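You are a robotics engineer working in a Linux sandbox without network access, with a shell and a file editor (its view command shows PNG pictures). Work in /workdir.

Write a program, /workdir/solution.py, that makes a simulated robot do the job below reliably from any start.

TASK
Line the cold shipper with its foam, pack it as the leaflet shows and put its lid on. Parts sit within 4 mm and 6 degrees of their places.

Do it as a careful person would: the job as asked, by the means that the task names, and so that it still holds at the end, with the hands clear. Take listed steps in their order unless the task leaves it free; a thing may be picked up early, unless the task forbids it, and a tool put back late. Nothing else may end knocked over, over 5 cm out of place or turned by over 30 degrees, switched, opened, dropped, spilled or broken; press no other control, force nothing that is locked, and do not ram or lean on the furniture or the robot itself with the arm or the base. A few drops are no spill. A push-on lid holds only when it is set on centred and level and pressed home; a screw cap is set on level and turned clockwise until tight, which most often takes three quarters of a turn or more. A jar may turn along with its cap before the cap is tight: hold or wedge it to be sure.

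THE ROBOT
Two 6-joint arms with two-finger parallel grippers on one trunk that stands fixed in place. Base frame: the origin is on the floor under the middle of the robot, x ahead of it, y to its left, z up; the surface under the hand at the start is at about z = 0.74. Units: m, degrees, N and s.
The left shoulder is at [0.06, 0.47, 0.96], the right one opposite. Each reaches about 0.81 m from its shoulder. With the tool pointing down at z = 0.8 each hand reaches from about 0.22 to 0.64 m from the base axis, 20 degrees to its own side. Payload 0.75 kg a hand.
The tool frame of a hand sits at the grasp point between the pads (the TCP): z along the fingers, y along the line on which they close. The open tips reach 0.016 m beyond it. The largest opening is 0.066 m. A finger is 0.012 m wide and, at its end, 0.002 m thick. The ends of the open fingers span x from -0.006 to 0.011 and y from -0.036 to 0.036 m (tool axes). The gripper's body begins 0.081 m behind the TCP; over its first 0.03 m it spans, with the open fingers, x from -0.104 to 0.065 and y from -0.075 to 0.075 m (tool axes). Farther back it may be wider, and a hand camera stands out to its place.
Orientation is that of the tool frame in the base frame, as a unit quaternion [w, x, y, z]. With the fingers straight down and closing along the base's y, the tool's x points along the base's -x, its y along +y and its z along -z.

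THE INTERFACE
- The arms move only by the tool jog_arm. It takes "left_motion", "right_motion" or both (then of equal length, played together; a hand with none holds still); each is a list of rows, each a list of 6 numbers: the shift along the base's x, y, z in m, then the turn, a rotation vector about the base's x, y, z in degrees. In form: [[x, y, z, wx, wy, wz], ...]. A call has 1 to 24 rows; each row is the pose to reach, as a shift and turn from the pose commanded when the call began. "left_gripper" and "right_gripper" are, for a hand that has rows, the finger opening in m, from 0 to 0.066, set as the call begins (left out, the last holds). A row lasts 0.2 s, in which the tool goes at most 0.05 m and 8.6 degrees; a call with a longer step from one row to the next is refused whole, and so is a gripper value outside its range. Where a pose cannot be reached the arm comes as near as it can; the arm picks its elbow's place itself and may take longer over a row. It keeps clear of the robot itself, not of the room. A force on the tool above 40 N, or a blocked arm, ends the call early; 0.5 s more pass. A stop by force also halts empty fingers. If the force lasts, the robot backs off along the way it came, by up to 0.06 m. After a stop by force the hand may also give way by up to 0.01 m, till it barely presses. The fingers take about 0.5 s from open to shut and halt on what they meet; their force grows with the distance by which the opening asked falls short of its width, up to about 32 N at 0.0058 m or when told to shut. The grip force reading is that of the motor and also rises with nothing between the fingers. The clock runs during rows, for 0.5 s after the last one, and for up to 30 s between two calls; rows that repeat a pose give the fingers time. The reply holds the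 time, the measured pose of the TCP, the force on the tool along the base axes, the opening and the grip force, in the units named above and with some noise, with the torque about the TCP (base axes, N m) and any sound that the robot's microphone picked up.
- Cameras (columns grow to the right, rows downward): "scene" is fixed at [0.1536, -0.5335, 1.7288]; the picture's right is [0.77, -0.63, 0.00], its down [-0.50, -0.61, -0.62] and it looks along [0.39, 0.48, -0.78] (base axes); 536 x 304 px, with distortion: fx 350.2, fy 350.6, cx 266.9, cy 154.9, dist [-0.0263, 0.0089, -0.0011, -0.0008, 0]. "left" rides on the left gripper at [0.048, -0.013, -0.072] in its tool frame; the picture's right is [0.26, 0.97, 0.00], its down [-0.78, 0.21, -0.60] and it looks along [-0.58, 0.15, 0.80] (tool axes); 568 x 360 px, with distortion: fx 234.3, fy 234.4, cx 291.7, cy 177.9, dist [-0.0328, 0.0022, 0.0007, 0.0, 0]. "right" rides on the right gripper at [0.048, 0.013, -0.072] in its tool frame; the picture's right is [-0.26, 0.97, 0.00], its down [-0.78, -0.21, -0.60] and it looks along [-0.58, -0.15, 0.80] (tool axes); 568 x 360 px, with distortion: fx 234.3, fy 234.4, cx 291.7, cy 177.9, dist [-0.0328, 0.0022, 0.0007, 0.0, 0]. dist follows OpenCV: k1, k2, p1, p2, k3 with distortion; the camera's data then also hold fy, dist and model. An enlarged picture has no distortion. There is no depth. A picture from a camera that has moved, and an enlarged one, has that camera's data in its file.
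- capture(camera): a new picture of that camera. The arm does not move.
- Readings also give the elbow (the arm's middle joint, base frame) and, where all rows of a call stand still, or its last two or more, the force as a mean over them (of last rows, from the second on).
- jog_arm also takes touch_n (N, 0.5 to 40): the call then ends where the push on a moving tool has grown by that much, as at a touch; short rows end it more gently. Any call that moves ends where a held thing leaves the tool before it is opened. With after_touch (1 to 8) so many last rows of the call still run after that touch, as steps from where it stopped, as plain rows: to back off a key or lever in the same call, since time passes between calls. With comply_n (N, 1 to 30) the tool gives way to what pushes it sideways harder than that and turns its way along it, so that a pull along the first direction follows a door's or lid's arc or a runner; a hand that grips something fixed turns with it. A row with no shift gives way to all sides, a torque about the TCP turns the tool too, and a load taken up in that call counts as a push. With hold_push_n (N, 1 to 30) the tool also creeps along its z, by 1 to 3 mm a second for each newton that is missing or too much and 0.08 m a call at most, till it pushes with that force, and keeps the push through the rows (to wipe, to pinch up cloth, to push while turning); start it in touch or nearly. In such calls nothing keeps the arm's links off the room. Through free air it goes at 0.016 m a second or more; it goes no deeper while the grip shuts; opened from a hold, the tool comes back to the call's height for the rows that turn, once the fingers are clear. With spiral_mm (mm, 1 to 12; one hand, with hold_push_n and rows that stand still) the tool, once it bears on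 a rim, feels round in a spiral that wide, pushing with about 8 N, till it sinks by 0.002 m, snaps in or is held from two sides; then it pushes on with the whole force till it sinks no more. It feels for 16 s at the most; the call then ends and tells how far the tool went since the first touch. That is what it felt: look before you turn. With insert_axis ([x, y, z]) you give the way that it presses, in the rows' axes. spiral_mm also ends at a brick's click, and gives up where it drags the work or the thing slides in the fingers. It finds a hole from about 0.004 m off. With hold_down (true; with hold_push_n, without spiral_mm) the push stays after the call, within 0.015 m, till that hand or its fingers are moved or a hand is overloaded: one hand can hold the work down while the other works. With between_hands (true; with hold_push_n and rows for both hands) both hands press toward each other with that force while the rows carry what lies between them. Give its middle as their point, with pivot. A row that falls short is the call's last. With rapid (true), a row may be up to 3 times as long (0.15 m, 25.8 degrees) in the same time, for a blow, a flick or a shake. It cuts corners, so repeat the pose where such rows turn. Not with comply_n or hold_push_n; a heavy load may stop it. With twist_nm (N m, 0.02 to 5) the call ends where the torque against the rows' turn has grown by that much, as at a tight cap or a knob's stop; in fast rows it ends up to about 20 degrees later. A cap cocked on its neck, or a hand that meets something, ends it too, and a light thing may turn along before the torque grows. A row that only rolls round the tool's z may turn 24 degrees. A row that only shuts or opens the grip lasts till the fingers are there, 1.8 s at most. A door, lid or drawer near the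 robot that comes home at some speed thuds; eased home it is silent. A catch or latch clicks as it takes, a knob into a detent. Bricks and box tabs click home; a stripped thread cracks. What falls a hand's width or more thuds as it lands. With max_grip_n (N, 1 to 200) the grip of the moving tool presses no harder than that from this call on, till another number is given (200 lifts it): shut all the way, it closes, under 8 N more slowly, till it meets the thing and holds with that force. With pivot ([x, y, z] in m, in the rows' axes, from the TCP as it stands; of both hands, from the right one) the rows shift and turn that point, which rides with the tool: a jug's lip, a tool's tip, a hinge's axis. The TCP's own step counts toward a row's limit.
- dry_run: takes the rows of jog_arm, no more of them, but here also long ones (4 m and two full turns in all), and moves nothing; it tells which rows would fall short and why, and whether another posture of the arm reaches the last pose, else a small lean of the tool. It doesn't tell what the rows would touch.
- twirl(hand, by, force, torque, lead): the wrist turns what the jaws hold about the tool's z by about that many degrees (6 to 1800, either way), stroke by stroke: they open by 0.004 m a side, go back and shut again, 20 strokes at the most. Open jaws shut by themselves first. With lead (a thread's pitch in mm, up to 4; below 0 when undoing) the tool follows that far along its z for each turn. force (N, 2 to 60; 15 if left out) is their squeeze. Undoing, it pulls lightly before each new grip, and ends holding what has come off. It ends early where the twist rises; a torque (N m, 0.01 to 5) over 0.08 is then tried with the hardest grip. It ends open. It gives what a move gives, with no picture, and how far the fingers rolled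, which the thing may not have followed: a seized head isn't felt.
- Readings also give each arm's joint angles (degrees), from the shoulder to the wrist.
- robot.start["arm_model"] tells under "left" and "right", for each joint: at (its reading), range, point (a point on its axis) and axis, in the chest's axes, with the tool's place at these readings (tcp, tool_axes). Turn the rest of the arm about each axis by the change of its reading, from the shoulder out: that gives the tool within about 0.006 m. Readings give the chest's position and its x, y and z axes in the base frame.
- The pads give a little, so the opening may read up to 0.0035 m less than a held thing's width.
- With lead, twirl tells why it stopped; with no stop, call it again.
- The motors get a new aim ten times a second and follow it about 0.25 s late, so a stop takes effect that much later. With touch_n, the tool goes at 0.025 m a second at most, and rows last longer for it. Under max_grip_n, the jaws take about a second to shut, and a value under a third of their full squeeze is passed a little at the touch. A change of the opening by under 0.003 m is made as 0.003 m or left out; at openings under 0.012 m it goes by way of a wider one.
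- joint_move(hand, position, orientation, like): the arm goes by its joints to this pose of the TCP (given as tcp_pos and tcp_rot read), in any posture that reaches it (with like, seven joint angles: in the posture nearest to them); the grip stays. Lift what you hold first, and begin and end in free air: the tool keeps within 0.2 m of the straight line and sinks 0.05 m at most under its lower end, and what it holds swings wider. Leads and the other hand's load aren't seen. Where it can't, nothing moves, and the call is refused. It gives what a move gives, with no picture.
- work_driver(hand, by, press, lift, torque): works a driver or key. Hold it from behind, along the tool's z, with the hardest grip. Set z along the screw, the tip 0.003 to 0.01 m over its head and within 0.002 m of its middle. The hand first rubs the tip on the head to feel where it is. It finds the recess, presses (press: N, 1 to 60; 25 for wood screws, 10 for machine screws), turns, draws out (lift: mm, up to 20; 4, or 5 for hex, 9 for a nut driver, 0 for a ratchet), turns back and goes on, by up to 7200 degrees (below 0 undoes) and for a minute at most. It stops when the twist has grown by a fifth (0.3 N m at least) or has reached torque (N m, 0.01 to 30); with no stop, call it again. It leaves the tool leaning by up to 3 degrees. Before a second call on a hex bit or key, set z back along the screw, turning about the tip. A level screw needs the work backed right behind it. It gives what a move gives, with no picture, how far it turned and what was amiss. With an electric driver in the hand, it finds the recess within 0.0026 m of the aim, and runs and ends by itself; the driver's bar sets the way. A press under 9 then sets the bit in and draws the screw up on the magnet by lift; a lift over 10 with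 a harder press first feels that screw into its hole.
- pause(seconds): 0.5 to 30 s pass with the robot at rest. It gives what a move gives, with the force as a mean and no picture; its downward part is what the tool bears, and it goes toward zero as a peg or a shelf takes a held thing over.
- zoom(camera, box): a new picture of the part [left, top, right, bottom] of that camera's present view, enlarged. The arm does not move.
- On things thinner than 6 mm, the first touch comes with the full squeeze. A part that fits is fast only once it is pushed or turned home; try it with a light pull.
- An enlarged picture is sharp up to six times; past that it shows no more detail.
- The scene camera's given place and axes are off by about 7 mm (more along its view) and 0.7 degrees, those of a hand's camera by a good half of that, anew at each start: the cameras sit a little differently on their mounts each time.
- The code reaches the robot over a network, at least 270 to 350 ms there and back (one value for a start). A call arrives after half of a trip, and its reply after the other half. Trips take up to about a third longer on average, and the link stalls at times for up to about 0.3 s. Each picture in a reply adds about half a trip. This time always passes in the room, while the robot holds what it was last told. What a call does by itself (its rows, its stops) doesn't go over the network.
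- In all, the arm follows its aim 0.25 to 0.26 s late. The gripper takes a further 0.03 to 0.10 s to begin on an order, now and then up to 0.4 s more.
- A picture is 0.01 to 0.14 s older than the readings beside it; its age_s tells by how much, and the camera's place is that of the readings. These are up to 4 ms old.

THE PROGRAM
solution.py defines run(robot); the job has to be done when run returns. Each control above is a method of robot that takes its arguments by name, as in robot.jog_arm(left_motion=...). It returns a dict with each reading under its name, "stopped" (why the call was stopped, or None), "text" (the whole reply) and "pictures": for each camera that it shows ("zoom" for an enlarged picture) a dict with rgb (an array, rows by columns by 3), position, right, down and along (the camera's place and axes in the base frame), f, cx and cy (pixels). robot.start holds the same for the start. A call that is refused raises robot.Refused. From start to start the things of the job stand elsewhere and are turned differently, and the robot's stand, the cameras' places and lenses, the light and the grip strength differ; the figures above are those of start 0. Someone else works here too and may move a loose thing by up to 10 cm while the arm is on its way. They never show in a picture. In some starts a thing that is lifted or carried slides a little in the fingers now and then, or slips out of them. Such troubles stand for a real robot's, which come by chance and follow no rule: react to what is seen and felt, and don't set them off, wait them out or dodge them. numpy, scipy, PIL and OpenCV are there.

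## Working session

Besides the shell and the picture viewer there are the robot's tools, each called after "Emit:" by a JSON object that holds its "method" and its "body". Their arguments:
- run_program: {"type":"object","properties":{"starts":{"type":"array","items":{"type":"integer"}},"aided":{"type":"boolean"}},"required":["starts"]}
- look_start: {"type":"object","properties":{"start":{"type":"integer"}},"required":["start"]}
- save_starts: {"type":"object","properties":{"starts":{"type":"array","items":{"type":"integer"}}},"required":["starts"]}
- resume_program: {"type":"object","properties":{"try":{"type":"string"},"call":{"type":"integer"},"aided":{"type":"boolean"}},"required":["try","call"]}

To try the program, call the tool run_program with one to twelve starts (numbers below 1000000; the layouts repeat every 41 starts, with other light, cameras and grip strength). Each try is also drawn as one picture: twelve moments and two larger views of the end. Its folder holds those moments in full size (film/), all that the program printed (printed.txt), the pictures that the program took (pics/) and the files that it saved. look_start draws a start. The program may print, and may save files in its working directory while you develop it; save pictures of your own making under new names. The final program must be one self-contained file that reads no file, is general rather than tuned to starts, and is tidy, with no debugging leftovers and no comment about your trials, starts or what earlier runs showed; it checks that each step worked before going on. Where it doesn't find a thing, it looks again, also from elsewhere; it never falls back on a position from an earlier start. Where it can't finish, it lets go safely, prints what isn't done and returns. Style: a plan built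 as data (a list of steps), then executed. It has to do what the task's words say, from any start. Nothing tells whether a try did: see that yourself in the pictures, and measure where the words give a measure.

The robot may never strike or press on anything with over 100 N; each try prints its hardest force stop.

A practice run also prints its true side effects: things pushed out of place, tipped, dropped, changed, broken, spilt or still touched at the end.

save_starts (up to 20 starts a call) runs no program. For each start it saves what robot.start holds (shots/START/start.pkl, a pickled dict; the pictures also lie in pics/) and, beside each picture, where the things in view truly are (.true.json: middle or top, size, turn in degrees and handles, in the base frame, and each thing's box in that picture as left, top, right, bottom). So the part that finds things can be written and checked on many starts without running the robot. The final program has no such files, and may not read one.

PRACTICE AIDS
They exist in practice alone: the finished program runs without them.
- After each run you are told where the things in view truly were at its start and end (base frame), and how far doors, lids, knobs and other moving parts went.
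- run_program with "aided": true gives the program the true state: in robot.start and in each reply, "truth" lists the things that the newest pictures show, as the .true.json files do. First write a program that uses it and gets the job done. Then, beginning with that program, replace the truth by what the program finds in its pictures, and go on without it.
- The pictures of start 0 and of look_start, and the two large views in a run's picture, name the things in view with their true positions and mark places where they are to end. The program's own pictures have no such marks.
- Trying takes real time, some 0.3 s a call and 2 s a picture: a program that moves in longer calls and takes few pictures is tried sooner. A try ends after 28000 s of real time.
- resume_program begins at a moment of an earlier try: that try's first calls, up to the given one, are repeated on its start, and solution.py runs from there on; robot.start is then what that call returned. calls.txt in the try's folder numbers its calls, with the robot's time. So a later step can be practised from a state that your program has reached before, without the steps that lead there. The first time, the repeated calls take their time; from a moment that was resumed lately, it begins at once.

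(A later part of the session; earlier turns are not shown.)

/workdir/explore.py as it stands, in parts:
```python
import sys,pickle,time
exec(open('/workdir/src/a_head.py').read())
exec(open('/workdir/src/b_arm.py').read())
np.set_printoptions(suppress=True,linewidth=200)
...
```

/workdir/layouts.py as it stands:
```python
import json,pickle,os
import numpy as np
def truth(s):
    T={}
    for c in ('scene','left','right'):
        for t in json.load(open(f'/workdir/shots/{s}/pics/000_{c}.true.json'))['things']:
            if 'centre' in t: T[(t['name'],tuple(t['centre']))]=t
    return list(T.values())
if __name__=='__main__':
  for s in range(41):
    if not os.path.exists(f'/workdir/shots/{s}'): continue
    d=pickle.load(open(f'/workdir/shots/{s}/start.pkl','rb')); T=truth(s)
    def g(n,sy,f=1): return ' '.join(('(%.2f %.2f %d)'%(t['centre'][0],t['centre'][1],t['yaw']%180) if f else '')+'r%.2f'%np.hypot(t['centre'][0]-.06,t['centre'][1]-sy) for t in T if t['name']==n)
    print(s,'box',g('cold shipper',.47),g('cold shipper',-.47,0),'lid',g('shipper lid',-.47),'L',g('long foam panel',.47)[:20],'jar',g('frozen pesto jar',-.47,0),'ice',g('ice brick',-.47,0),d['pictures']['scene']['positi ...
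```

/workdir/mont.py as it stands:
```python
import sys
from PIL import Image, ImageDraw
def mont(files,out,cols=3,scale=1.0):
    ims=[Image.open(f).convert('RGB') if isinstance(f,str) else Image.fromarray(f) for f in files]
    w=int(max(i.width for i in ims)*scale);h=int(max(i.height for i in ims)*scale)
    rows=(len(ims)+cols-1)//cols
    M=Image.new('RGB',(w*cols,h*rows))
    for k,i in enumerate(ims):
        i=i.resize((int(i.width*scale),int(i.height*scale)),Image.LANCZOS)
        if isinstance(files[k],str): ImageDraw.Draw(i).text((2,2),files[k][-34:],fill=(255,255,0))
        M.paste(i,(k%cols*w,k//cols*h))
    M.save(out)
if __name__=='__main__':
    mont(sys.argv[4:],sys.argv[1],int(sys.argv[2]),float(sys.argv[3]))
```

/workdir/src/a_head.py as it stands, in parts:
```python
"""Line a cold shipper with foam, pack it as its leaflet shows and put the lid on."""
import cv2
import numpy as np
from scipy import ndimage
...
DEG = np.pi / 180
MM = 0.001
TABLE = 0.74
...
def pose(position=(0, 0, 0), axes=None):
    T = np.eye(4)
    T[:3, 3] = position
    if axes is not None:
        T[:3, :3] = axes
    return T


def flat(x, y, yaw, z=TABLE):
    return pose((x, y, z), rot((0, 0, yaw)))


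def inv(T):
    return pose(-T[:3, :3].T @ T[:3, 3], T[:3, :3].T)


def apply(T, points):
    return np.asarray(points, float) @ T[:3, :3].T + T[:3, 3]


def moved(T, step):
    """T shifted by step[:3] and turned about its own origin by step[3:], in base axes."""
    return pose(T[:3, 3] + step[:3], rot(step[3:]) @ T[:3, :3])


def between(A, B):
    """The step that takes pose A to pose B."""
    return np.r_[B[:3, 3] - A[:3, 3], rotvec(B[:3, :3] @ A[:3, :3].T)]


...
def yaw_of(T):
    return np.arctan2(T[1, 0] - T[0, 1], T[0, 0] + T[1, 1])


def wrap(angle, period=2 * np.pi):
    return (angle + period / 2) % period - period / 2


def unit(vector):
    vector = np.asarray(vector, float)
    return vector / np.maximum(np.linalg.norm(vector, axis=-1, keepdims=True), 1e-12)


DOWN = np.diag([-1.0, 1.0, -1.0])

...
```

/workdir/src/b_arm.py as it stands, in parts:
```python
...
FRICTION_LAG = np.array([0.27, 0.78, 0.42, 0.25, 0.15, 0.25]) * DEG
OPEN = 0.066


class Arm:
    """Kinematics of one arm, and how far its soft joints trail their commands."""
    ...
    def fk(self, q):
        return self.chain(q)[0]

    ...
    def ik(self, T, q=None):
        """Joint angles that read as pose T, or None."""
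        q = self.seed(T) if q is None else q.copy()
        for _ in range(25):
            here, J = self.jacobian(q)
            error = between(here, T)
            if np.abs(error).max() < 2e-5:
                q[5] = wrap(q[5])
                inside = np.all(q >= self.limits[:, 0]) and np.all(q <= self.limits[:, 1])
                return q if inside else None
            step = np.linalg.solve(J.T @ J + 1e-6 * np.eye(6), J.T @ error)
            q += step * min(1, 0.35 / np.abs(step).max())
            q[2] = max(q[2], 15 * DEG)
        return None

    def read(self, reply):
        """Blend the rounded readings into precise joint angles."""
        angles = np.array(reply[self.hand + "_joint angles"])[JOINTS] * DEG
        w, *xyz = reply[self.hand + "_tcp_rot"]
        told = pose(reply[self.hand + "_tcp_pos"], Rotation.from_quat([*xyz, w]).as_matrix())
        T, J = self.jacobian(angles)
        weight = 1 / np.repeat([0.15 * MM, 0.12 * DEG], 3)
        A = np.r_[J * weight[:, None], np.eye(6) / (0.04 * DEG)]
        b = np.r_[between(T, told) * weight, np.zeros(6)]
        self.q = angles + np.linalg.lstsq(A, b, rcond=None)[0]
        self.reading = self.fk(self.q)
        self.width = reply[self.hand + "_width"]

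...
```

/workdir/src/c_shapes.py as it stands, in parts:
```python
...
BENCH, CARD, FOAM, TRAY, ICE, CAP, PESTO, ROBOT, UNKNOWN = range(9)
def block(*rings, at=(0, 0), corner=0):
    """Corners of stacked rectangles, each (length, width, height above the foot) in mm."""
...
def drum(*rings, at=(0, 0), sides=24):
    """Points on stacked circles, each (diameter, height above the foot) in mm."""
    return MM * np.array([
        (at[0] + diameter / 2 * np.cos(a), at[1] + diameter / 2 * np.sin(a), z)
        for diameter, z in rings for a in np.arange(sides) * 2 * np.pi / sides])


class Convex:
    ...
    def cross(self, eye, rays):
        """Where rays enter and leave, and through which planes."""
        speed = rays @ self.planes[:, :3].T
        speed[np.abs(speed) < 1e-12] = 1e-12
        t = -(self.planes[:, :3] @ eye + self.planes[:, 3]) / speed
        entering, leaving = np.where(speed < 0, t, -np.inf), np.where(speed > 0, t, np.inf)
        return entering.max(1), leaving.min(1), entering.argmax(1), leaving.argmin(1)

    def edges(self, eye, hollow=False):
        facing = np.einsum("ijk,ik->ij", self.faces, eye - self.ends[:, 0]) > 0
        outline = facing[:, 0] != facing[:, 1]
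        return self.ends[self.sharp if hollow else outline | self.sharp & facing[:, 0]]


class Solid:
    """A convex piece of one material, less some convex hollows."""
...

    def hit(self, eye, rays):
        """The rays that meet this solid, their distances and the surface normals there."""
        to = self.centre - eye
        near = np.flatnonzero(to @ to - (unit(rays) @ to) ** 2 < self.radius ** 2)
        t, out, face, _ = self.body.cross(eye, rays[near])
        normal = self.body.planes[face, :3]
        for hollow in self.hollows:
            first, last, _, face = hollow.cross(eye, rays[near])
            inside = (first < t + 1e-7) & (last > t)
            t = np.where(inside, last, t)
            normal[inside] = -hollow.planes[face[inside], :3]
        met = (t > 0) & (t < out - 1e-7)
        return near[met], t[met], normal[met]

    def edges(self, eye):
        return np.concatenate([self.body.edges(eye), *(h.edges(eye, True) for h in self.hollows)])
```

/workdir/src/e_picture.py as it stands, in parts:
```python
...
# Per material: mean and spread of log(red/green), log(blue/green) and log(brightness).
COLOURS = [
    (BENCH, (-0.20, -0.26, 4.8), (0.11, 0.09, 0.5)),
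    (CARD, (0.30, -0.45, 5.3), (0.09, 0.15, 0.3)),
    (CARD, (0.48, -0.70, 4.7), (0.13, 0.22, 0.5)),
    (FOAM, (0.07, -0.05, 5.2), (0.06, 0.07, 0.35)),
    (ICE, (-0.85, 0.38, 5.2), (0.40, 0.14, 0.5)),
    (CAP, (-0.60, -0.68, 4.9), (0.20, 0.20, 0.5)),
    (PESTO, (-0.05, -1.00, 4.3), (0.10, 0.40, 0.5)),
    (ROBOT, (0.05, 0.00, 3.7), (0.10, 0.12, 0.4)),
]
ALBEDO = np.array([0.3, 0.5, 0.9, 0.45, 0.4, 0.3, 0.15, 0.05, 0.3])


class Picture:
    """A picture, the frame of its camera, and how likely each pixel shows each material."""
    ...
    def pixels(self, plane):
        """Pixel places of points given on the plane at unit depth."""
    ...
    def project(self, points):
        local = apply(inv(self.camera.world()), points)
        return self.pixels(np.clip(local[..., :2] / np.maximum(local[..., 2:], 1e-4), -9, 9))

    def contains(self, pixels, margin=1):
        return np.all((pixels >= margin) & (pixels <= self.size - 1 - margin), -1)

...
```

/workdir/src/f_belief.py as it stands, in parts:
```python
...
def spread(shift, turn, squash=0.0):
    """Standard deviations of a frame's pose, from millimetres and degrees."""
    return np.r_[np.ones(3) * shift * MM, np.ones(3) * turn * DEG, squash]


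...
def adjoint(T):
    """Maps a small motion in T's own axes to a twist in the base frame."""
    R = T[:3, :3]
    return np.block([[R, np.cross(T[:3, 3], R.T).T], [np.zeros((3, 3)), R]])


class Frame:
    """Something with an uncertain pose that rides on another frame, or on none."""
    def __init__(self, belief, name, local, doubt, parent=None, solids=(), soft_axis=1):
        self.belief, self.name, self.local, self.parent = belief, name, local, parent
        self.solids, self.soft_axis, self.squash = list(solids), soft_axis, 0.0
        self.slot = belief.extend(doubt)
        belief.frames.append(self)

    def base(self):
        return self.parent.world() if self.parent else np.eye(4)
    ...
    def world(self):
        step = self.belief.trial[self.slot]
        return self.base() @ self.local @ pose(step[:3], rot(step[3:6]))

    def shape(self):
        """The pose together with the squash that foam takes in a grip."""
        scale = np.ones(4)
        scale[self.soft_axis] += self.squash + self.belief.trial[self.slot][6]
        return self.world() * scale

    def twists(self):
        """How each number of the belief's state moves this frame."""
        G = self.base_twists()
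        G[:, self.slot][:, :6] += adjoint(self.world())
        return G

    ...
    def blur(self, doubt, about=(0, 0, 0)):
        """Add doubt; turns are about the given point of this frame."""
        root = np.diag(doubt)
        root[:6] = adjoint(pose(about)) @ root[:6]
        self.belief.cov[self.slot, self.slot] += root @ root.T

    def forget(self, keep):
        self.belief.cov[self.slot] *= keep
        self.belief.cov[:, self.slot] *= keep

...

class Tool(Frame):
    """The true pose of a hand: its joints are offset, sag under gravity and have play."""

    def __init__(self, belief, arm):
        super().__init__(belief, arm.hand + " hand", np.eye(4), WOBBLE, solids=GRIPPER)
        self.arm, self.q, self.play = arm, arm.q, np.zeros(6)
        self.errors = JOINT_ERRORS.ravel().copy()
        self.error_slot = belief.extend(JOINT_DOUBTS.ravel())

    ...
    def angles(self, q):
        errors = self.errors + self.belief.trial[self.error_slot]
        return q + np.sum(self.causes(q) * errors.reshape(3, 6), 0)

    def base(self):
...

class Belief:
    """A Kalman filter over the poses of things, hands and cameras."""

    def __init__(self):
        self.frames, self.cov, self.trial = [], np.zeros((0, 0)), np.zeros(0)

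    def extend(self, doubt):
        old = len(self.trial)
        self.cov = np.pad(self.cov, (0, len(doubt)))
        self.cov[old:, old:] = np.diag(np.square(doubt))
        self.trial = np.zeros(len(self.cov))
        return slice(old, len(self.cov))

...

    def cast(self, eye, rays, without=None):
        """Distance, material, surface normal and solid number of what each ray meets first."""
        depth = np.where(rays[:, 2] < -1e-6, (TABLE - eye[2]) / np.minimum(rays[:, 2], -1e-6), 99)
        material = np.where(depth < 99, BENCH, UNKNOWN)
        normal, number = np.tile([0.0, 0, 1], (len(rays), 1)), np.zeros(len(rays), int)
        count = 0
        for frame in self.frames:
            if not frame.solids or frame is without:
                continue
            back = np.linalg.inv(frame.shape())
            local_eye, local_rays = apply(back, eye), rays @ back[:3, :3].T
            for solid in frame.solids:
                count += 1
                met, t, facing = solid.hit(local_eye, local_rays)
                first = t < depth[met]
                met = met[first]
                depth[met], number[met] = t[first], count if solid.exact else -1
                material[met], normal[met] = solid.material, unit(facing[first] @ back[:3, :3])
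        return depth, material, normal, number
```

```bash
cd /workdir; ls runs/008_start7/*.png; cat runs/008_start7/solution.py; cat runs/008_start7/printed.txt | head -60
```

```text
runs/008_start7/film.png
runs/008_start7/p00_pad_table.png
runs/008_start7/p01_pad_above.png
runs/008_start7/p02_pad_at.png
runs/008_start7/p03_pad_held.png
runs/008_start7/p04_pad_side.png
runs/008_start7/p05_pad_side.png
runs/008_start7/p06_pad_side.png
runs/008_start7/p07_pad_under.png
runs/008_start7/p08_pad_held.png
runs/008_start7/p09_brick_table.png
runs/008_start7/p10_brick_above.png
runs/008_start7/p11_brick_at.png
runs/008_start7/p12_brick_held.png
runs/008_start7/p13_brick_side.png
runs/008_start7/p14_brick_side.png
runs/008_start7/p15_brick_side.png
runs/008_start7/p16_brick_under.png
runs/008_start7/p17_brick_held.png
runs/008_start7/p18_jar_table.png
runs/008_start7/p19_jar_above.png
runs/008_start7/p20_jar_at.png
runs/008_start7/p21_jar_held.png
runs/008_start7/p22_jar_side.png
runs/008_start7/p23_jar_side.png
runs/008_start7/p24_jar_side.png
runs/008_start7/p25_jar_under.png
runs/008_start7/p26_jar_held.png
runs/008_start7/p27_lid_table.png
runs/008_start7/p28_lid_above.png
runs/008_start7/p29_lid_at.png
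runs/008_start7/p30_lid_held.png
runs/008_start7/p31_lid_side.png
runs/008_start7/p32_lid_side.png
runs/008_start7/p33_lid_side.png
runs/008_start7/p34_lid_under.png
runs/008_start7/p35_lid_held.png
runs/008_start7/p36_short_table.png
runs/008_start7/p37_short_above.png
runs/008_start7/p38_short_at.png
runs/008_start7/p39_short_held.png
runs/008_start7/p40_short_side.png
runs/008_start7/p41_short_side.png
runs/008_start7/p42_short_side.png
runs/008_start7/p43_short_under.png
runs/008_start7/p44_short_held.png
runs/008_start7/p45_long_table.png
runs/008_start7/p46_long_above.png
runs/008_start7/p47_long_at.png
runs/008_start7/p48_long_held.png
runs/008_start7/p49_long_side.png
runs/008_start7/p50_long_side.png
runs/008_start7/p51_long_side.png
runs/008_start7/p52_long_under.png
runs/008_start7/p53_long_held.png
import sys; sys.path.insert(0,'/workdir')
from explore import *
def run(robot):
    x=X(robot)
    def P(n,i=0):
        b=x.things(n)[i]; return flat(*b['centre'][:2],b['yaw']*DEG)
    def one(h,name,O,z,hd,r,mid):
        o=OTHER[h]; sg=1 if h=='left' else -1
        hd=wrap(yaw_of(O)+hd+sg*30*DEG,np.pi)-sg*30*DEG
        G=tool_pose(O[:3,3]+[0,0,z],hd,0)
        x.go(**{h:tool_pose((0.25,sg*0.55,1.0)),o:tool_pose((0.33,-sg*0.2,1.0),sg*60*DEG,30*DEG)})
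        x.zoom_on(O[:3,3]+[0,0,mid],r,name+'_table')
        x.go(grip=0.066,settle=1,**{h:raised(G,0.06)}); x.pic(h,tag=name+'_above')
        x.go(line=True,**{h:G}); x.pic(h,tag=name+'_at')
        x.grip(h,0.0); x.go(line=True,**{h:raised(G,0.10)}); x.pic(h,tag=name+'_held')
        for k,(hh,ll) in enumerate(((0,0),(-sg*90*DEG,0),(-sg*70*DEG,50*DEG))):
            S=tool_pose((0.36,sg*0.09,1.0),hh,ll)
            x.go(**{h:S,o:tool_pose((0.35,-sg*0.13,0.96),sg*80*DEG,65*DEG)})
            c=apply(x.arm[h].reading,(0,0,z-mid))
            x.zoom_on(c,r,name+'_side',o)
            if k==2: x.zoom_on(c,r,name+'_under'); x.pic(h,tag=name+'_held')
        x.go(**{h:raised(G,0.10)}); x.go(line=True,**{h:raised(G,0.03)}); x.go(line=True,**{h:G}); x.grip(h,0.066); x.go(line=True,**{h:raised(G,0.10)})
    one('left','pad',P('foam floor pad'),0.07,90*DEG,0.10,0.03)
    one('right','brick',P('ice brick',1),0.062,90*DEG,0.06,0.045)
    j=P('frozen pesto jar',1); j[:3,:3]=np.eye(3)
    one('right','jar',j,0.066,0,0.06,0.04)
    one('right','lid',P('shipper lid'),0.054,0,0.10,0.025)
    one('left','short',P('short foam panel'),0.078,0,0.07,0.05)
    one('left','long',P('long foam panel'),0.078,0,0.09,0.05)
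    x.save()
grip left 0.0086 32.4
grip left 0.0659 0.1
grip right 0.0214 33.2
grip right 0.0659 0.0
grip right 0.0525 32.7
grip right 0.0659 0.1
grip right 0.0149 32.9
grip right 0.0659 0.1
grip left 0.0092 32.9
grip left 0.0657 0.1
grip left 0.0099 32.9
grip left 0.0659 0.2
```

```bash
cd /workdir; R=runs/008_start7; python3 mont.py m.png 3 0.9 $R/p01* $R/p02* $R/p03* $R/p12* $R/p21* $R/p30* $R/p37* $R/p39* $R/p48* $R/p04* $R/p05* $R/p50*
```

```text
(no output)
```

View /workdir/m.png

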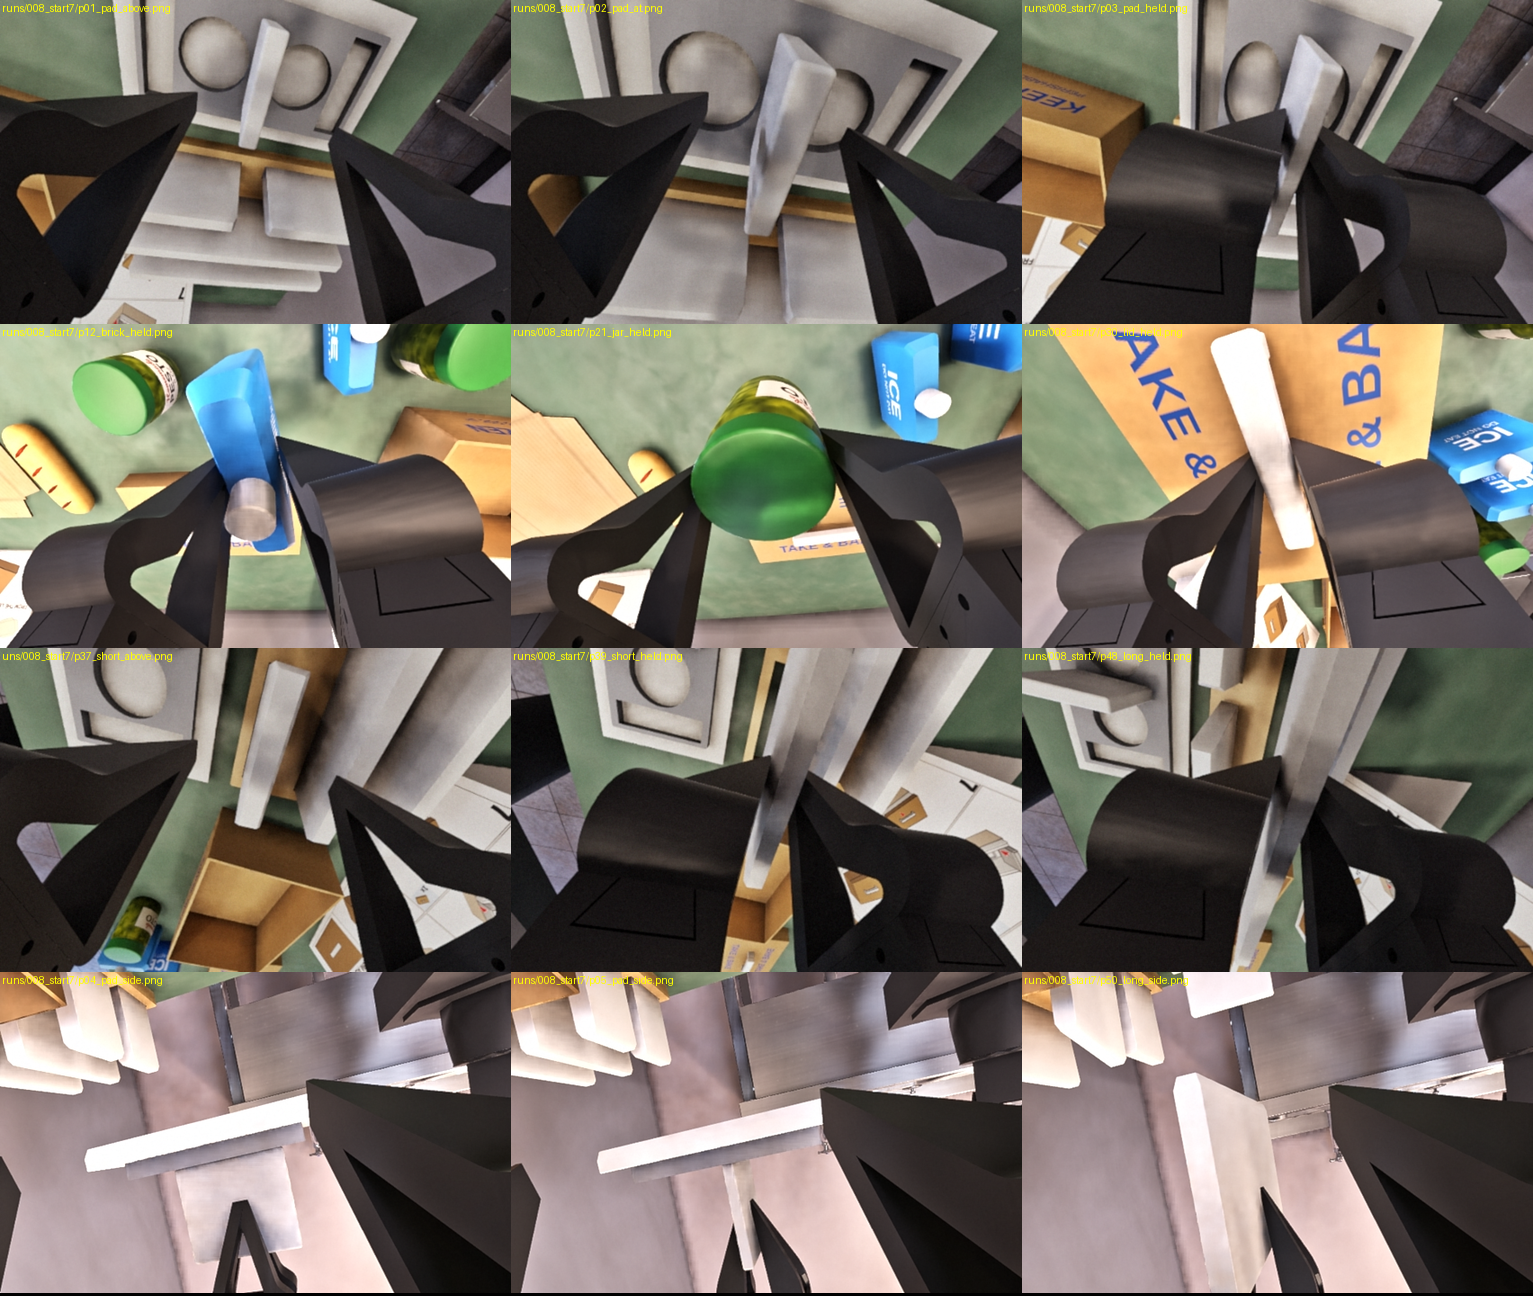

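```bash
cd /workdir; mkdir -p old; cp -r src old/src1; cp off.py old/; rm rec.pkl
python3 - <<'E'
import pickle,numpy as np
d=pickle.load(open('shots/0/start.pkl','rb'))
for h in('left','right'):
    m=d['arm_model'][h]
    for k in m: print(h,k,np.round(m[k],3).tolist())
E
python3 mont.py m.png 3 1.0 runs/009_start{0,1,5,9,18}/p00_all.png shots/7/pics/000_scene.png
```

```text
left at [49.93, 5.6, 0.0, 80.55, 0.01, 95.15, 49.71]
left range [[-175.0, 175.0], [-104.0, 70.0], [0.0, 0.0], [2.0, 178.0], [-175.0, 175.0], [-105.0, 126.0], [-175.0, 175.0]]
left point [[0.06, 0.47, -0.048], [0.06, 0.47, 0.0], [0.06, 0.47, 0.0], [0.117, 0.402, 0.293], [0.246, 0.25, 0.306], [0.31, 0.173, 0.313], [0.308, 0.175, 0.208]]
left axis [[0.0, 0.0, -1.0], [0.765, 0.644, 0.0], [0.0, 0.0, 0.0], [0.765, 0.644, 0.0], [-0.642, 0.764, -0.067], [0.765, 0.644, -0.0], [0.015, -0.017, 1.0]]Traceback (most recent call last):
  File "<stdin>", line 5, in <module>
    return _wrapfunc(a, 'round', decimals=decimals, out=out)
    return _wrapit(obj, method, *args, **kwds)
    result = getattr(arr, method)(*args, **kwds)
numpy._core._exceptions._UFuncOutputCastingError: Cannot cast ufunc 'multiply' output from dtype('float64') to dtype('bool') with casting rule 'same_kind'
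```

View /workdir/m.png

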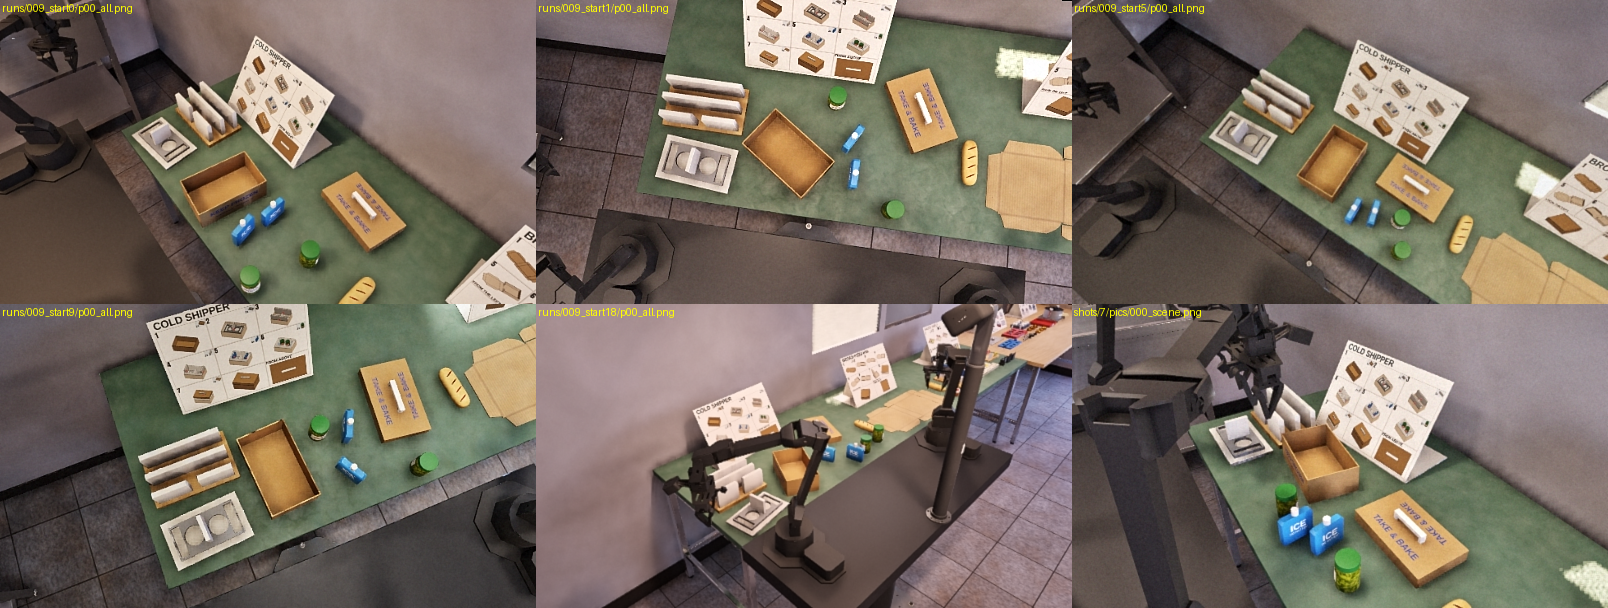

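```bash
cd /workdir
python3 - <<'E'
import re
s=open('src/a_head.py').read()
s=s.replace('import cv2\n','from collections import namedtuple\nfrom itertools import product\n\nimport cv2\n',1)
s=s.replace('''DOWN = np.diag''','''def grid(*axes):
    return np.stack(np.meshgrid(*axes, indexing="ij"), -1).reshape(-1, len(axes))


DOWN = np.diag''')
open('src/a_head.py','w').write(s)

s=open('src/c_shapes.py').read()
s=s.replace('''    def edges(self, eye, hollow=False):''','''    def gap(self, points):
        return np.max(points @ self.planes[:, :3].T + self.planes[:, 3], -1)

    def edges(self, eye, hollow=False):''')
s=s.replace('''    def edges(self, eye):
        return np.conc''','''    def gap(self, points):
        """Roughly how far points lie outside this solid."""
        return np.max([self.body.gap(points), *(-h.gap(points) for h in self.hollows)], 0)

    def edges(self, eye):
        return np.conc''')
open('src/c_shapes.py','w').write(s)

s=open('src/e_picture.py').read()
a=s.index('COLOURS = ['); b=s.index('ALBEDO')
s=s[:a]+'''COLOURS = [
    (BENCH, (-0.09, -0.23, 4.9), (0.07, 0.07, 0.4)),
    (BENCH, (-0.22, -0.30, 4.4), (0.10, 0.09, 0.45)),
    (CARD, (0.28, -0.45, 5.3), (0.08, 0.14, 0.3)),
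    (CARD, (0.48, -0.70, 4.7), (0.13, 0.22, 0.5)),
    (FOAM, (0.07, -0.05, 5.2), (0.05, 0.06, 0.35)),
    (ICE, (-0.90, 0.42, 5.1), (0.35, 0.15, 0.5)),
    (ICE, (-0.35, 0.18, 5.4), (0.18, 0.08, 0.3)),
    (CAP, (-0.65, -0.75, 4.8), (0.18, 0.18, 0.45)),
    (CAP, (-0.35, -0.52, 5.2), (0.10, 0.11, 0.3)),
    (PESTO, (-0.03, -1.00, 4.4), (0.10, 0.40, 0.5)),
    (ROBOT, (0.08, -0.03, 3.85), (0.10, 0.10, 0.4)),
]
'''+s[b:]
s=s.replace('''    def contains(self''','''    def rays(self, pixels):
        """Base-frame directions, of unit depth, through some pixels."""
        plane = (pixels - self.centre) / self.f
        for _ in range(4):
            plane += (pixels - self.pixels(plane)) / self.f
        return np.c_[plane, np.ones(len(plane))] @ self.camera.world()[:3, :3].T

    def contains(self''')
open('src/e_picture.py','w').write(s)
E
cat > src/d_parts.py <<'E'


# ---------------------------------------------------------------- the things of the job

# Where the fingers pinch, the headings that the hand may have there, the thickness between the
# fingers, whether the faces are flat, and how much less this hold is liked than the best one.
Grip = namedtuple("Grip", "point headings width flat cost")
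ALONG = np.array([0, 180]) * DEG
ACROSS = np.array([90, 270]) * DEG
AROUND = np.arange(0, 360, 15) * DEG


def grip(point, headings, width, flat=True, cost=0.0):
    return Grip(np.array(point) * MM, headings, width * MM, flat, cost)


class Kind:
    """Shape and holds of a thing; x runs along it and the origin is in the middle of its foot."""

    def __init__(self, name, solids, grips=(), turns=ALONG, soft_axis=None):
        self.name, self.solids, self.grips = name, solids, grips
        self.turns, self.soft_axis = turns, soft_axis
        self.points = np.concatenate([solid.points for solid in solids])
        self.size = np.ptp(self.points, axis=0)


def panel(name, length):
    rings = (length - 6, 12, 0), (length, 18, 5), (length, 18, 90), (length - 4, 14, 96)
    return Kind(name, [Solid(FOAM, block(*rings))], [grip((0, 0, 82), ALONG, 18)], soft_axis=1)


RACK_SLOTS = {"near long": (0, 0), "far long": (0, 55), "first short": (64, -55),
              "second short": (-64, -55)}
RACK = Kind("rack", [
    Solid(CARD, block((252, 150.5, 0), (252, 150.5, 15.5)), [
        block((length, 20, 0), (length, 20, 15.5), at=at)
        for length, at in zip((231, 231, 101, 101), RACK_SLOTS.values())])], turns=[0])
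SHIPPER = Kind("cold shipper", [
    Solid(CARD, block((237, 145, 0), (237, 145, 82)), [block((231, 139, 3), (231, 139, 82))])],
    [grip((0, side * 71, 60), ALONG, 3) for side in (-1, 1)]
    + [grip((side * 117, 0, 60), ACROSS, 3, cost=0.5) for side in (-1, 1)])
PAD = Kind("foam floor pad", [
    Solid(FOAM, block((223, 131, 0), (229, 137, 5), (229, 137, 11))),
    Solid(TRAY, block((192.5, 100.5, 11), (192.5, 100.5, 20.5)),
          [drum((56, 11), (56, 20.5), at=(side * 36, 0)) for side in (-1, 1)]
          + [block((24, 86, 11), (24, 86, 20.5), at=(side * 80, 0)) for side in (-1, 1)]),
    Solid(FOAM, block((11.5, 71.5, 20.5), (11.5, 71.5, 86), (7.5, 67.5, 88)))],
    [grip((0, 0, 64), ACROSS, 12)], soft_axis=0)
LONG = panel("long foam panel", 229)
SHORT = panel("short foam panel", 99)
BRICK = Kind("ice brick", [
    Solid(ICE, block((79, 17, 0), (84, 22, 4), (84, 22, 68), (73, 16.5, 74.5), corner=4)),
    Solid(FOAM, drum((17.2, 74.5), (17.2, 89), sides=16))],
    [grip((0, 0, 56), ALONG, 22), grip((0, 0, 84.5), AROUND, 17, False, 1.0)])
JAR = Kind("pesto jar", [
    Solid(PESTO, drum((48, 0), (54, 4), (54, 69))), Solid(CAP, drum((54, 69), (54, 82)))],
    [grip((0, 0, 68), [0], 54, False)], turns=AROUND)
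LID = Kind("shipper lid", [
    Solid(CARD, block((239, 147, 0), (239, 147, 32))),
    Solid(FOAM, block((99, 15.6, 45.6), (99, 15.6, 54.5), (96, 12.6, 56))),
    *(Solid(FOAM, block((8.6, 14, 32), (8.6, 14, 45.6), at=(side * 44.6, 0))) for side in (-1, 1))],
    [grip((0, 0, 46), ALONG, 16)])

# The hand, in the tool frame: where it pinches, its body, its camera and a finger's sections.
PINCH = np.array([2, 0, 8]) * MM
GRIPPER = [Solid(ROBOT, block((70, 170, -150), (70, 170, -85)), exact=False),
           Solid(ROBOT, block((70, 60, -130), (70, 60, -80), at=(-70, 0)), exact=False),
           Solid(ROBOT, block((40, 70, -120), (40, 70, -64), at=(50, 0)), exact=False)]
FINGER_TIP = (16, 0.8, 10.8, 1.6), (-20, -5.2, 19.9, 11.6)
FINGER_ROOT = (-20, -3, 20, 14), (-33, -4, 31, 24), (-50, -6, 31, 27), (-80, -9, 22, 30)


def finger(side):
    return [Solid(ROBOT, MM * np.array([(x, side * y, z) for z, *xs, thick in sections
                                        for x in xs for y in (0.4, thick)]), exact=exact)
            for sections, exact in ((FINGER_TIP, True), (FINGER_ROOT, False))]
E
python3 - <<'E'
s=open('/workdir/src/f_belief.py').read()
a=s.index('class Tool(Frame)'); b=s.index('class Belief')
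s=s[:a]+'''class Thing(Frame):
    """A thing of the job. It has no solids for as long as its whereabouts are unknown."""

    def __init__(self, belief, name, kind):
        super().__init__(belief, name, np.eye(4), spread(0, 0), soft_axis=kind.soft_axis or 0)
        self.kind = kind

    def family(self):
        """This thing and all that sits in it."""
        return [self] + [member for frame in self.belief.frames if frame.parent is self
                         for member in frame.family()]

    def show(self, known=True):
        for member in self.family():
            member.solids = member.kind.solids if known else []

    def points(self):
        return np.concatenate([apply(m.world(), m.kind.points) for m in self.family()])

    def middle(self):
        points = self.points()
        return (points.min(0) + points.max(0)) / 2

    def radius(self):
        return np.linalg.norm(self.points() - self.middle(), axis=1).max()


class Tool(Frame):
    """The true pose of a hand: the arm stands a little askew and its joints are offset."""

    WOBBLE = spread(0.9, 0.3)

    def __init__(self, belief, arm):
        stand = Frame(belief, arm.hand + " stand", pose(arm.shoulder), spread(3, (0.9, 0.6, 0)))
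        super().__init__(belief, arm.hand + " hand", np.eye(4), self.WOBBLE, stand, GRIPPER)
        self.arm, self.q, self.offsets = arm, arm.q, np.zeros(6)
        self.offset_slot = belief.extend(np.array([1.2, 1.5, 1.5, 2.5, 2.5, 2.5]) * DEG)
        self.posture = self.links = None

    def chain(self):
        q = self.q + self.offsets + self.belief.trial[self.offset_slot]
        if not np.array_equal(q, self.posture):
            self.posture, self.links = q, self.arm.chain(q)
        return self.links

    def stand(self):
        return self.parent.world() @ pose(-self.arm.shoulder)

    def base(self):
        return self.stand() @ self.chain()[0]

    def base_twists(self):
        _, points, axes = self.chain()
        G = self.parent.twists()
        G[:, self.offset_slot] = adjoint(self.stand()) @ np.c_[np.cross(points, axes), axes].T
        return G

    def balls(self):
        """Centres of balls that together stand for the arm."""
        T, points, _ = self.chain()
        knots = np.array([points[1] - (0, 0, 0.1), *points[[1, 2, 4]], apply(T, (0, 0, -0.13))])
        return np.linspace(knots[:-1], knots[1:], 7).reshape(-1, 3)

    def absorb(self, trial):
        super().absorb(trial)
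        self.offsets += trial[self.offset_slot]

    def follow(self):
        """Take over the arm's new reading; what was learnt locally fades with the way."""
        keep = np.exp(-np.linalg.norm(self.arm.q - self.q) / (60 * DEG))
        self.q = self.arm.q
        self.local = moved(np.eye(4), keep * between(np.eye(4), self.local))
        self.forget(keep)
        self.blur(self.WOBBLE * np.sqrt(1 - keep ** 2))

    def at(self, q):
        return self.stand() @ self.arm.fk(q + self.offsets) @ self.local

    def solve(self, T, near=None):
        """The joint readings at which the hand is truly at T, or None."""
        near = None if near is None else near + self.offsets
        true = self.arm.ik(inv(self.stand()) @ T @ inv(self.local), near)
        if true is None or not self.arm.allows(true - self.offsets):
            return None
        return true - self.offsets


'''+s[b:]
a=s.index('    def cast(self')
s=s[:a]+'''    def cast(self, eye, rays, frames=None):
        """Distance, material, surface normal and owner of what each ray meets first.

        The owner is a frame's number counted from 1, 0 for the room and -1 for a rough shape."""
        depth = np.where(rays[:, 2] < -1e-6, (TABLE - eye[2]) / np.minimum(rays[:, 2], -1e-6), 99)
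        material = np.where(depth < 99, BENCH, UNKNOWN)
        normal, owner = np.tile([0.0, 0, 1], (len(rays), 1)), np.zeros(len(rays), int)
        length = np.linalg.norm(rays, axis=1)
        for frame in self.frames if frames is None else frames:
            if not frame.solids:
                continue
            back = np.linalg.inv(frame.shape())
            local_eye, local_rays = apply(back, eye), rays @ back[:3, :3].T
            directions = unit(local_rays)
            for solid in frame.solids:
                to = solid.centre - local_eye
                near = np.flatnonzero(to @ to - (directions @ to) ** 2 < solid.radius ** 2)
                if len(near):
                    t, facing = solid.hit(local_eye, local_rays[near])
                    first = t < depth[near]
                    met = near[first]
                    depth[met], owner[met] = t[first], frame.number if solid.exact else -1
                    material[met], normal[met] = solid.material, unit(facing[first] @ back[:3, :3])
            if isinstance(frame, Tool):
                to = frame.balls() - eye
                along = rays @ to.T / length[:, None]
                through = (np.sum(to * to, 1) - along ** 2 < ARM_RADIUS ** 2) & (along > ARM_RADIUS)
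                t = np.where(through, along, np.inf).min(1) / length
                met = t < depth
                depth[met], material[met], owner[met] = t[met], ROBOT, -1
        return depth, material, normal, owner
'''
s=s.replace('''        belief.frames.append(self)
''','''        belief.frames.append(self)
        self.number = len(belief.frames)
''')
open('/workdir/src/f_belief.py','w').write('\n'+s.lstrip('\n').join(['\n','']))
s=open('/workdir/src/c_shapes.py').read()
a=s.index('    def hit(self'); b=s.index('    def gap(self, points):\n        """Roughly')
s=s[:a]+'''    def hit(self, eye, rays):
        """How far along the rays this solid is met, and the surface normals there."""
        t, out, face, _ = self.body.cross(eye, rays)
        normal = self.body.planes[face, :3]
        for hollow in self.hollows:
            first, last, _, face = hollow.cross(eye, rays)
            inside = (first < t + 1e-7) & (last > t)
            t = np.where(inside, last, t)
            normal[inside] = -hollow.planes[face[inside], :3]
        return np.where((t > 0) & (t < out - 1e-7), t, np.inf), normal

'''+s[b:]
open('/workdir/src/c_shapes.py','w').write(s)
s=open('/workdir/src/b_arm.py').read()
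s=s.replace('''                inside = np.all(q >= self.limits[:, 0]) and np.all(q <= self.limits[:, 1])
                return q if inside else None
''','''                return q
''').replace('''    def read(self, reply):''','''    def allows(self, q):
        return np.all(q >= self.limits[:, 0]) and np.all(q <= self.limits[:, 1])

    def read(self, reply):''').replace('OPEN = 0.066\n','OPEN = 0.066\nARM_RADIUS = 0.045\n')
open('/workdir/src/b_arm.py','w').write(s)
E
head -5 src/f_belief.py src/g_track.py
python3 - <<'E'
import pickle,numpy as np
exec(open('/workdir/src/a_head.py').read());exec(open('/workdir/src/b_arm.py').read())
d=pickle.load(open('/workdir/shots/0/start.pkl','rb'));a=Arm('left',d)
for e in (2,10,20,24,30,35,40,50,60,90,120,150): 
    q=a.q.copy();q[2]=e*DEG;print(e,np.linalg.norm(a.chain(q)[1][4]-a.shoulder).round(4),end='; ')
print(apply(inv(a.home),a.points[4]))
print({k:v for k,v in d['arm_model']['left'].items() if k not in('at','range','point','axis')})
print([ (s,np.round(pickle.load(open(f'/workdir/shots/{s}/start.pkl','rb'))['chest position'],3).tolist()) for s in range(0,30,4)])
E
```

```text
==> src/f_belief.py <==


# ---------------------------------------------------------------- where everything is

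def spread(shift, turn, squash=0.0):

==> src/g_track.py <==

# ---------------------------------------------------------------- fitting shapes to edges

class Outline:
    """Points on the edges of some frames that a picture should show."""
2 0.6039; 10 0.6058; 20 0.6041; 24 0.6021; 30 0.5978; 35 0.5929; 40 0.5869; 50 0.5715; 60 0.5518; 90 0.4683; 120 0.3528; 150 0.2134; [-1.18801581e-04  4.05070159e-05 -1.99749954e-01]
{'slides': [False, False, False, False, False, False, False], 'tcp': [0.3068, 0.1766, 0.1132], 'tool_axes': [[-0.9999, 0.003, 0.014], [0.0033, 0.9998, 0.0172], [-0.0139, 0.0172, -0.9998]]}
[(0, [-0.0, 0.0, 0.96]), (4, [0.0, 0.0, 0.96]), (8, [0.0, -0.0, 0.96]), (12, [0.0, 0.0, 0.96]), (16, [0.0, -0.0, 0.96]), (20, [0.0, 0.0, 0.96]), (24, [-0.0, -0.0, 0.96]), (28, [-0.0, 0.0, 0.96])]
```

```bash
cd /workdir
cat > src/h_search.py <<'E'


# ---------------------------------------------------------------- searching by colour

def sketch(thing, eye, among=None, count=28):
    """Points on a thing and just beside it, their materials, and weights of opposite signs."""
    to = thing.middle() - eye
    steps = np.linspace(-1.1, 1.1, count) * thing.radius()
    rays = to + grid(steps, steps) @ np.linalg.svd(to[None])[2][1:]
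    depth, material, _, owner = thing.belief.cast(eye, rays, among)
    inside = np.isin(owner, [member.number for member in thing.family()])
    away, nearest = ndimage.distance_transform_edt(~inside.reshape(count, count), None, True, True)
    nearest = np.ravel_multi_index(nearest, (count, count), "clip").ravel()
    beside = (owner == 0) & (away.ravel() < 2.1)
    points, material = eye + depth[nearest, None] * rays, material[nearest]
    share = inside / np.sqrt(np.bincount(material, inside)[material] + 1)
    weight = share / max(share.sum(), 1e-9) - 0.7 * beside / max(beside.sum(), 20)
    used = inside | beside
    return points[used], material[used], weight[used]


def likeness(thing, picture):
    """How well the colours of a picture bear out a thing where it is believed to be."""
    points, material, weight = sketch(thing, picture.camera.world()[:3, 3])
    pixels = picture.project(points)
    weight = weight * picture.contains(pixels)
    return picture.chances(pixels, material) @ weight / max(weight[weight > 0].sum(), 1e-9)


def likely_poses(thing, picture, region, rest, count=12):
    """The bench poses in a region at which a picture best shows the colours of a thing."""
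    eye = picture.camera.world()[:3, 3]
    cell = 0.3 * (eye[2] - TABLE)
    steps = np.arange(-cell / 2, cell / 2, thing.radius() / 11)
    shifts = grid(steps, steps, [0])
    period = 2 * np.pi / len(thing.kind.turns) if rest[2, 2] > 0.9 else 2 * np.pi
    found = [np.zeros((0, 4))]
    for x, y in grid(*(np.arange(low, high, cell) + cell / 2 for low, high in region)):
        anchors = picture.project(np.r_[[(0, 0, 0)], shifts] + (x, y, TABLE + 0.04))
        seen = picture.contains(anchors[1:])
        for yaw in np.arange(0, period - DEG, 15 * DEG) if seen.any() else ():
            thing.local = flat(x, y, yaw) @ rest
            points, material, weight = sketch(thing, eye, thing.family())
            pixels = picture.project(points) + (anchors[1:][seen] - anchors[0])[:, None]
            chances = np.where(picture.contains(pixels), picture.chances(pixels, material), 0.3)
            found.append(np.c_[chances @ weight, shifts[seen] + (x, y, yaw)])
    found, poses = np.concatenate(found), []
    while len(poses) < count and len(found := found[found[:, 0] > 0.25]):
        _, x, y, yaw = found[found[:, 0].argmax()]
        poses.append(flat(x, y, yaw) @ rest)
        found = found[(np.hypot(*(found[:, 1:3] - (x, y)).T) > 0.3 * thing.radius())
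                      | (np.abs(wrap(found[:, 3] - yaw, period)) > 20 * DEG)]
    return poses
E
cat > lib.py <<'E'
import os; os.environ['OPENBLAS_NUM_THREADS']='1'
import pickle,time,sys,glob
for f in sorted(glob.glob('/workdir/src/*.py')): exec(compile(open(f).read(),os.path.basename(f),'exec'))
from mont import mont
from layouts import truth
np.set_printoptions(suppress=True,linewidth=200)
KIND={'cold shipper':SHIPPER,'foam floor pad':PAD,'long foam panel':LONG,'short foam panel':SHORT,'ice brick':BRICK,'frozen pesto jar':JAR,'shipper lid':LID}
E
cat > t_find.py <<'E'
from lib import *
from multiprocessing import Pool
def job(s):
    st=pickle.load(open(f'shots/{s}/start.pkl','rb')); p=st['pictures']['scene']; b=Belief()
    cam=Frame(b,'scene',pose(p['position'],Rotation.from_matrix(np.c_[p['right'],p['down'],p['along']]).as_matrix()),spread(6,.6)); pic=Picture(p,cam); T=truth(s); out=f'{s}:'; t0=time.time()
    for kind in (RACK,PAD,SHIPPER,LID,BRICK,JAR):
        th=Thing(b,kind.name,kind)
        if kind is RACK:
            for n,at in RACK_SLOTS.items(): Thing(b,n,LONG if 'long' in n else SHORT).put(pose((at[0]*MM,at[1]*MM,0)),spread(0,0),th)
            tr=sorted([t for t in T if t['name']=='long foam panel'],key=lambda t:t['centre'])[:1]
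        else: tr=[t for t in T if KIND.get(t['name']) is kind]
        th.show(); P=likely_poses(th,pic,((0.22,0.85),(-0.55,0.55)),np.eye(4)); th.show(False)
        for t in tr:
            r=[i for i,Q in enumerate(P) if np.hypot(*(Q[:2,3]-t['centre'][:2]))<0.04 and abs(wrap(yaw_of(Q)-(t['yaw']+90*(kind is BRICK))*DEG,2*np.pi/len(kind.turns)))<22*DEG]
            out+=f' {kind.name.split()[-1][:4]} {r[0] if r else "XX"}'
    return out+' %.1fs'%(time.time()-t0)
for o in Pool(2).map(job,range(30)): print(o)
E
python3 t_find.py
```

```text
0: rack 0 pad 0 ship XX lid 0 bric 0 bric 1 jar 0 jar 1 13.5s
1: rack 0 pad 3 ship 0 lid 0 bric 0 bric XX jar 0 jar XX 11.6s
2: rack 1 pad 0 ship 0 lid 0 bric 0 bric 1 jar 1 jar 0 10.3s
3: rack 0 pad 2 ship 0 lid 0 bric 0 bric 1 jar 0 jar 1 11.8s
4: rack 0 pad 0 ship 0 lid 0 bric 0 bric 5 jar XX jar 0 11.4s
5: rack 0 pad 10 ship 0 lid 0 bric XX bric 0 jar 1 jar 0 10.1s
6: rack 1 pad 0 ship XX lid 0 bric 4 bric 0 jar 1 jar 0 10.1s
7: rack 0 pad 0 ship 0 lid 0 bric 1 bric 0 jar 0 jar 1 14.6s
8: rack 1 pad XX ship 0 lid 0 bric 0 bric 1 jar 3 jar 0 10.9s
9: rack 0 pad 0 ship 0 lid 1 bric 1 bric 0 jar 0 jar XX 9.9s
10: rack 0 pad 0 ship 0 lid 2 bric 1 bric 0 jar 0 jar 2 13.7s
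11: rack XX pad 4 ship 0 lid 0 bric 0 bric 1 jar 0 jar 1 9.9s
12: rack 0 pad 0 ship 0 lid 0 bric 1 bric 0 jar 1 jar 0 11.9s
13: rack 0 pad 0 ship 0 lid 7 bric 0 bric 2 jar 0 jar 1 11.1s
14: rack 0 pad 0 ship 1 lid 0 bric 0 bric 1 jar XX jar XX 10.3s
15: rack 0 pad 0 ship 0 lid 0 bric 1 bric 0 jar 0 jar XX 12.0s
16: rack 0 pad 9 ship 0 lid 0 bric 2 bric 0 jar 1 jar 0 11.0s
17: rack 0 pad 0 ship 1 lid 0 bric 1 bric 0 jar XX jar XX 11.2s
18: rack 0 pad 1 ship 4 lid 0 bric 0 bric 1 jar 0 jar 3 11.0s
19: rack 0 pad 0 ship 0 lid 0 bric 0 bric 1 jar 1 jar 0 10.8s
20: rack 1 pad 0 ship 0 lid 1 bric 0 bric 2 jar XX jar 0 10.5s
21: rack 0 pad 0 ship 1 lid 0 bric 0 bric 1 jar XX jar 0 10.7s
22: rack 1 pad 7 ship 0 lid 1 bric 4 bric 0 jar XX jar 0 13.4s
23: rack 0 pad 0 ship 0 lid 1 bric 0 bric 1 jar 0 jar 3 10.0s
24: rack 0 pad 2 ship 1 lid 0 bric 1 bric 0 jar 1 jar 0 13.0s
25: rack 0 pad 0 ship 0 lid 0 bric 0 bric 1 jar XX jar 0 12.5s
26: rack 0 pad 2 ship 0 lid 0 bric 1 bric 0 jar 1 jar 0 10.2s
27: rack 0 pad 0 ship 0 lid 0 bric 1 bric 0 jar 0 jar 1 13.2s
28: rack 0 pad 0 ship 0 lid 0 bric 0 bric 2 jar 0 jar XX 9.7s
29: rack 0 pad 1 ship 0 lid 0 bric 0 bric 1 jar XX jar 0 11.1s
```

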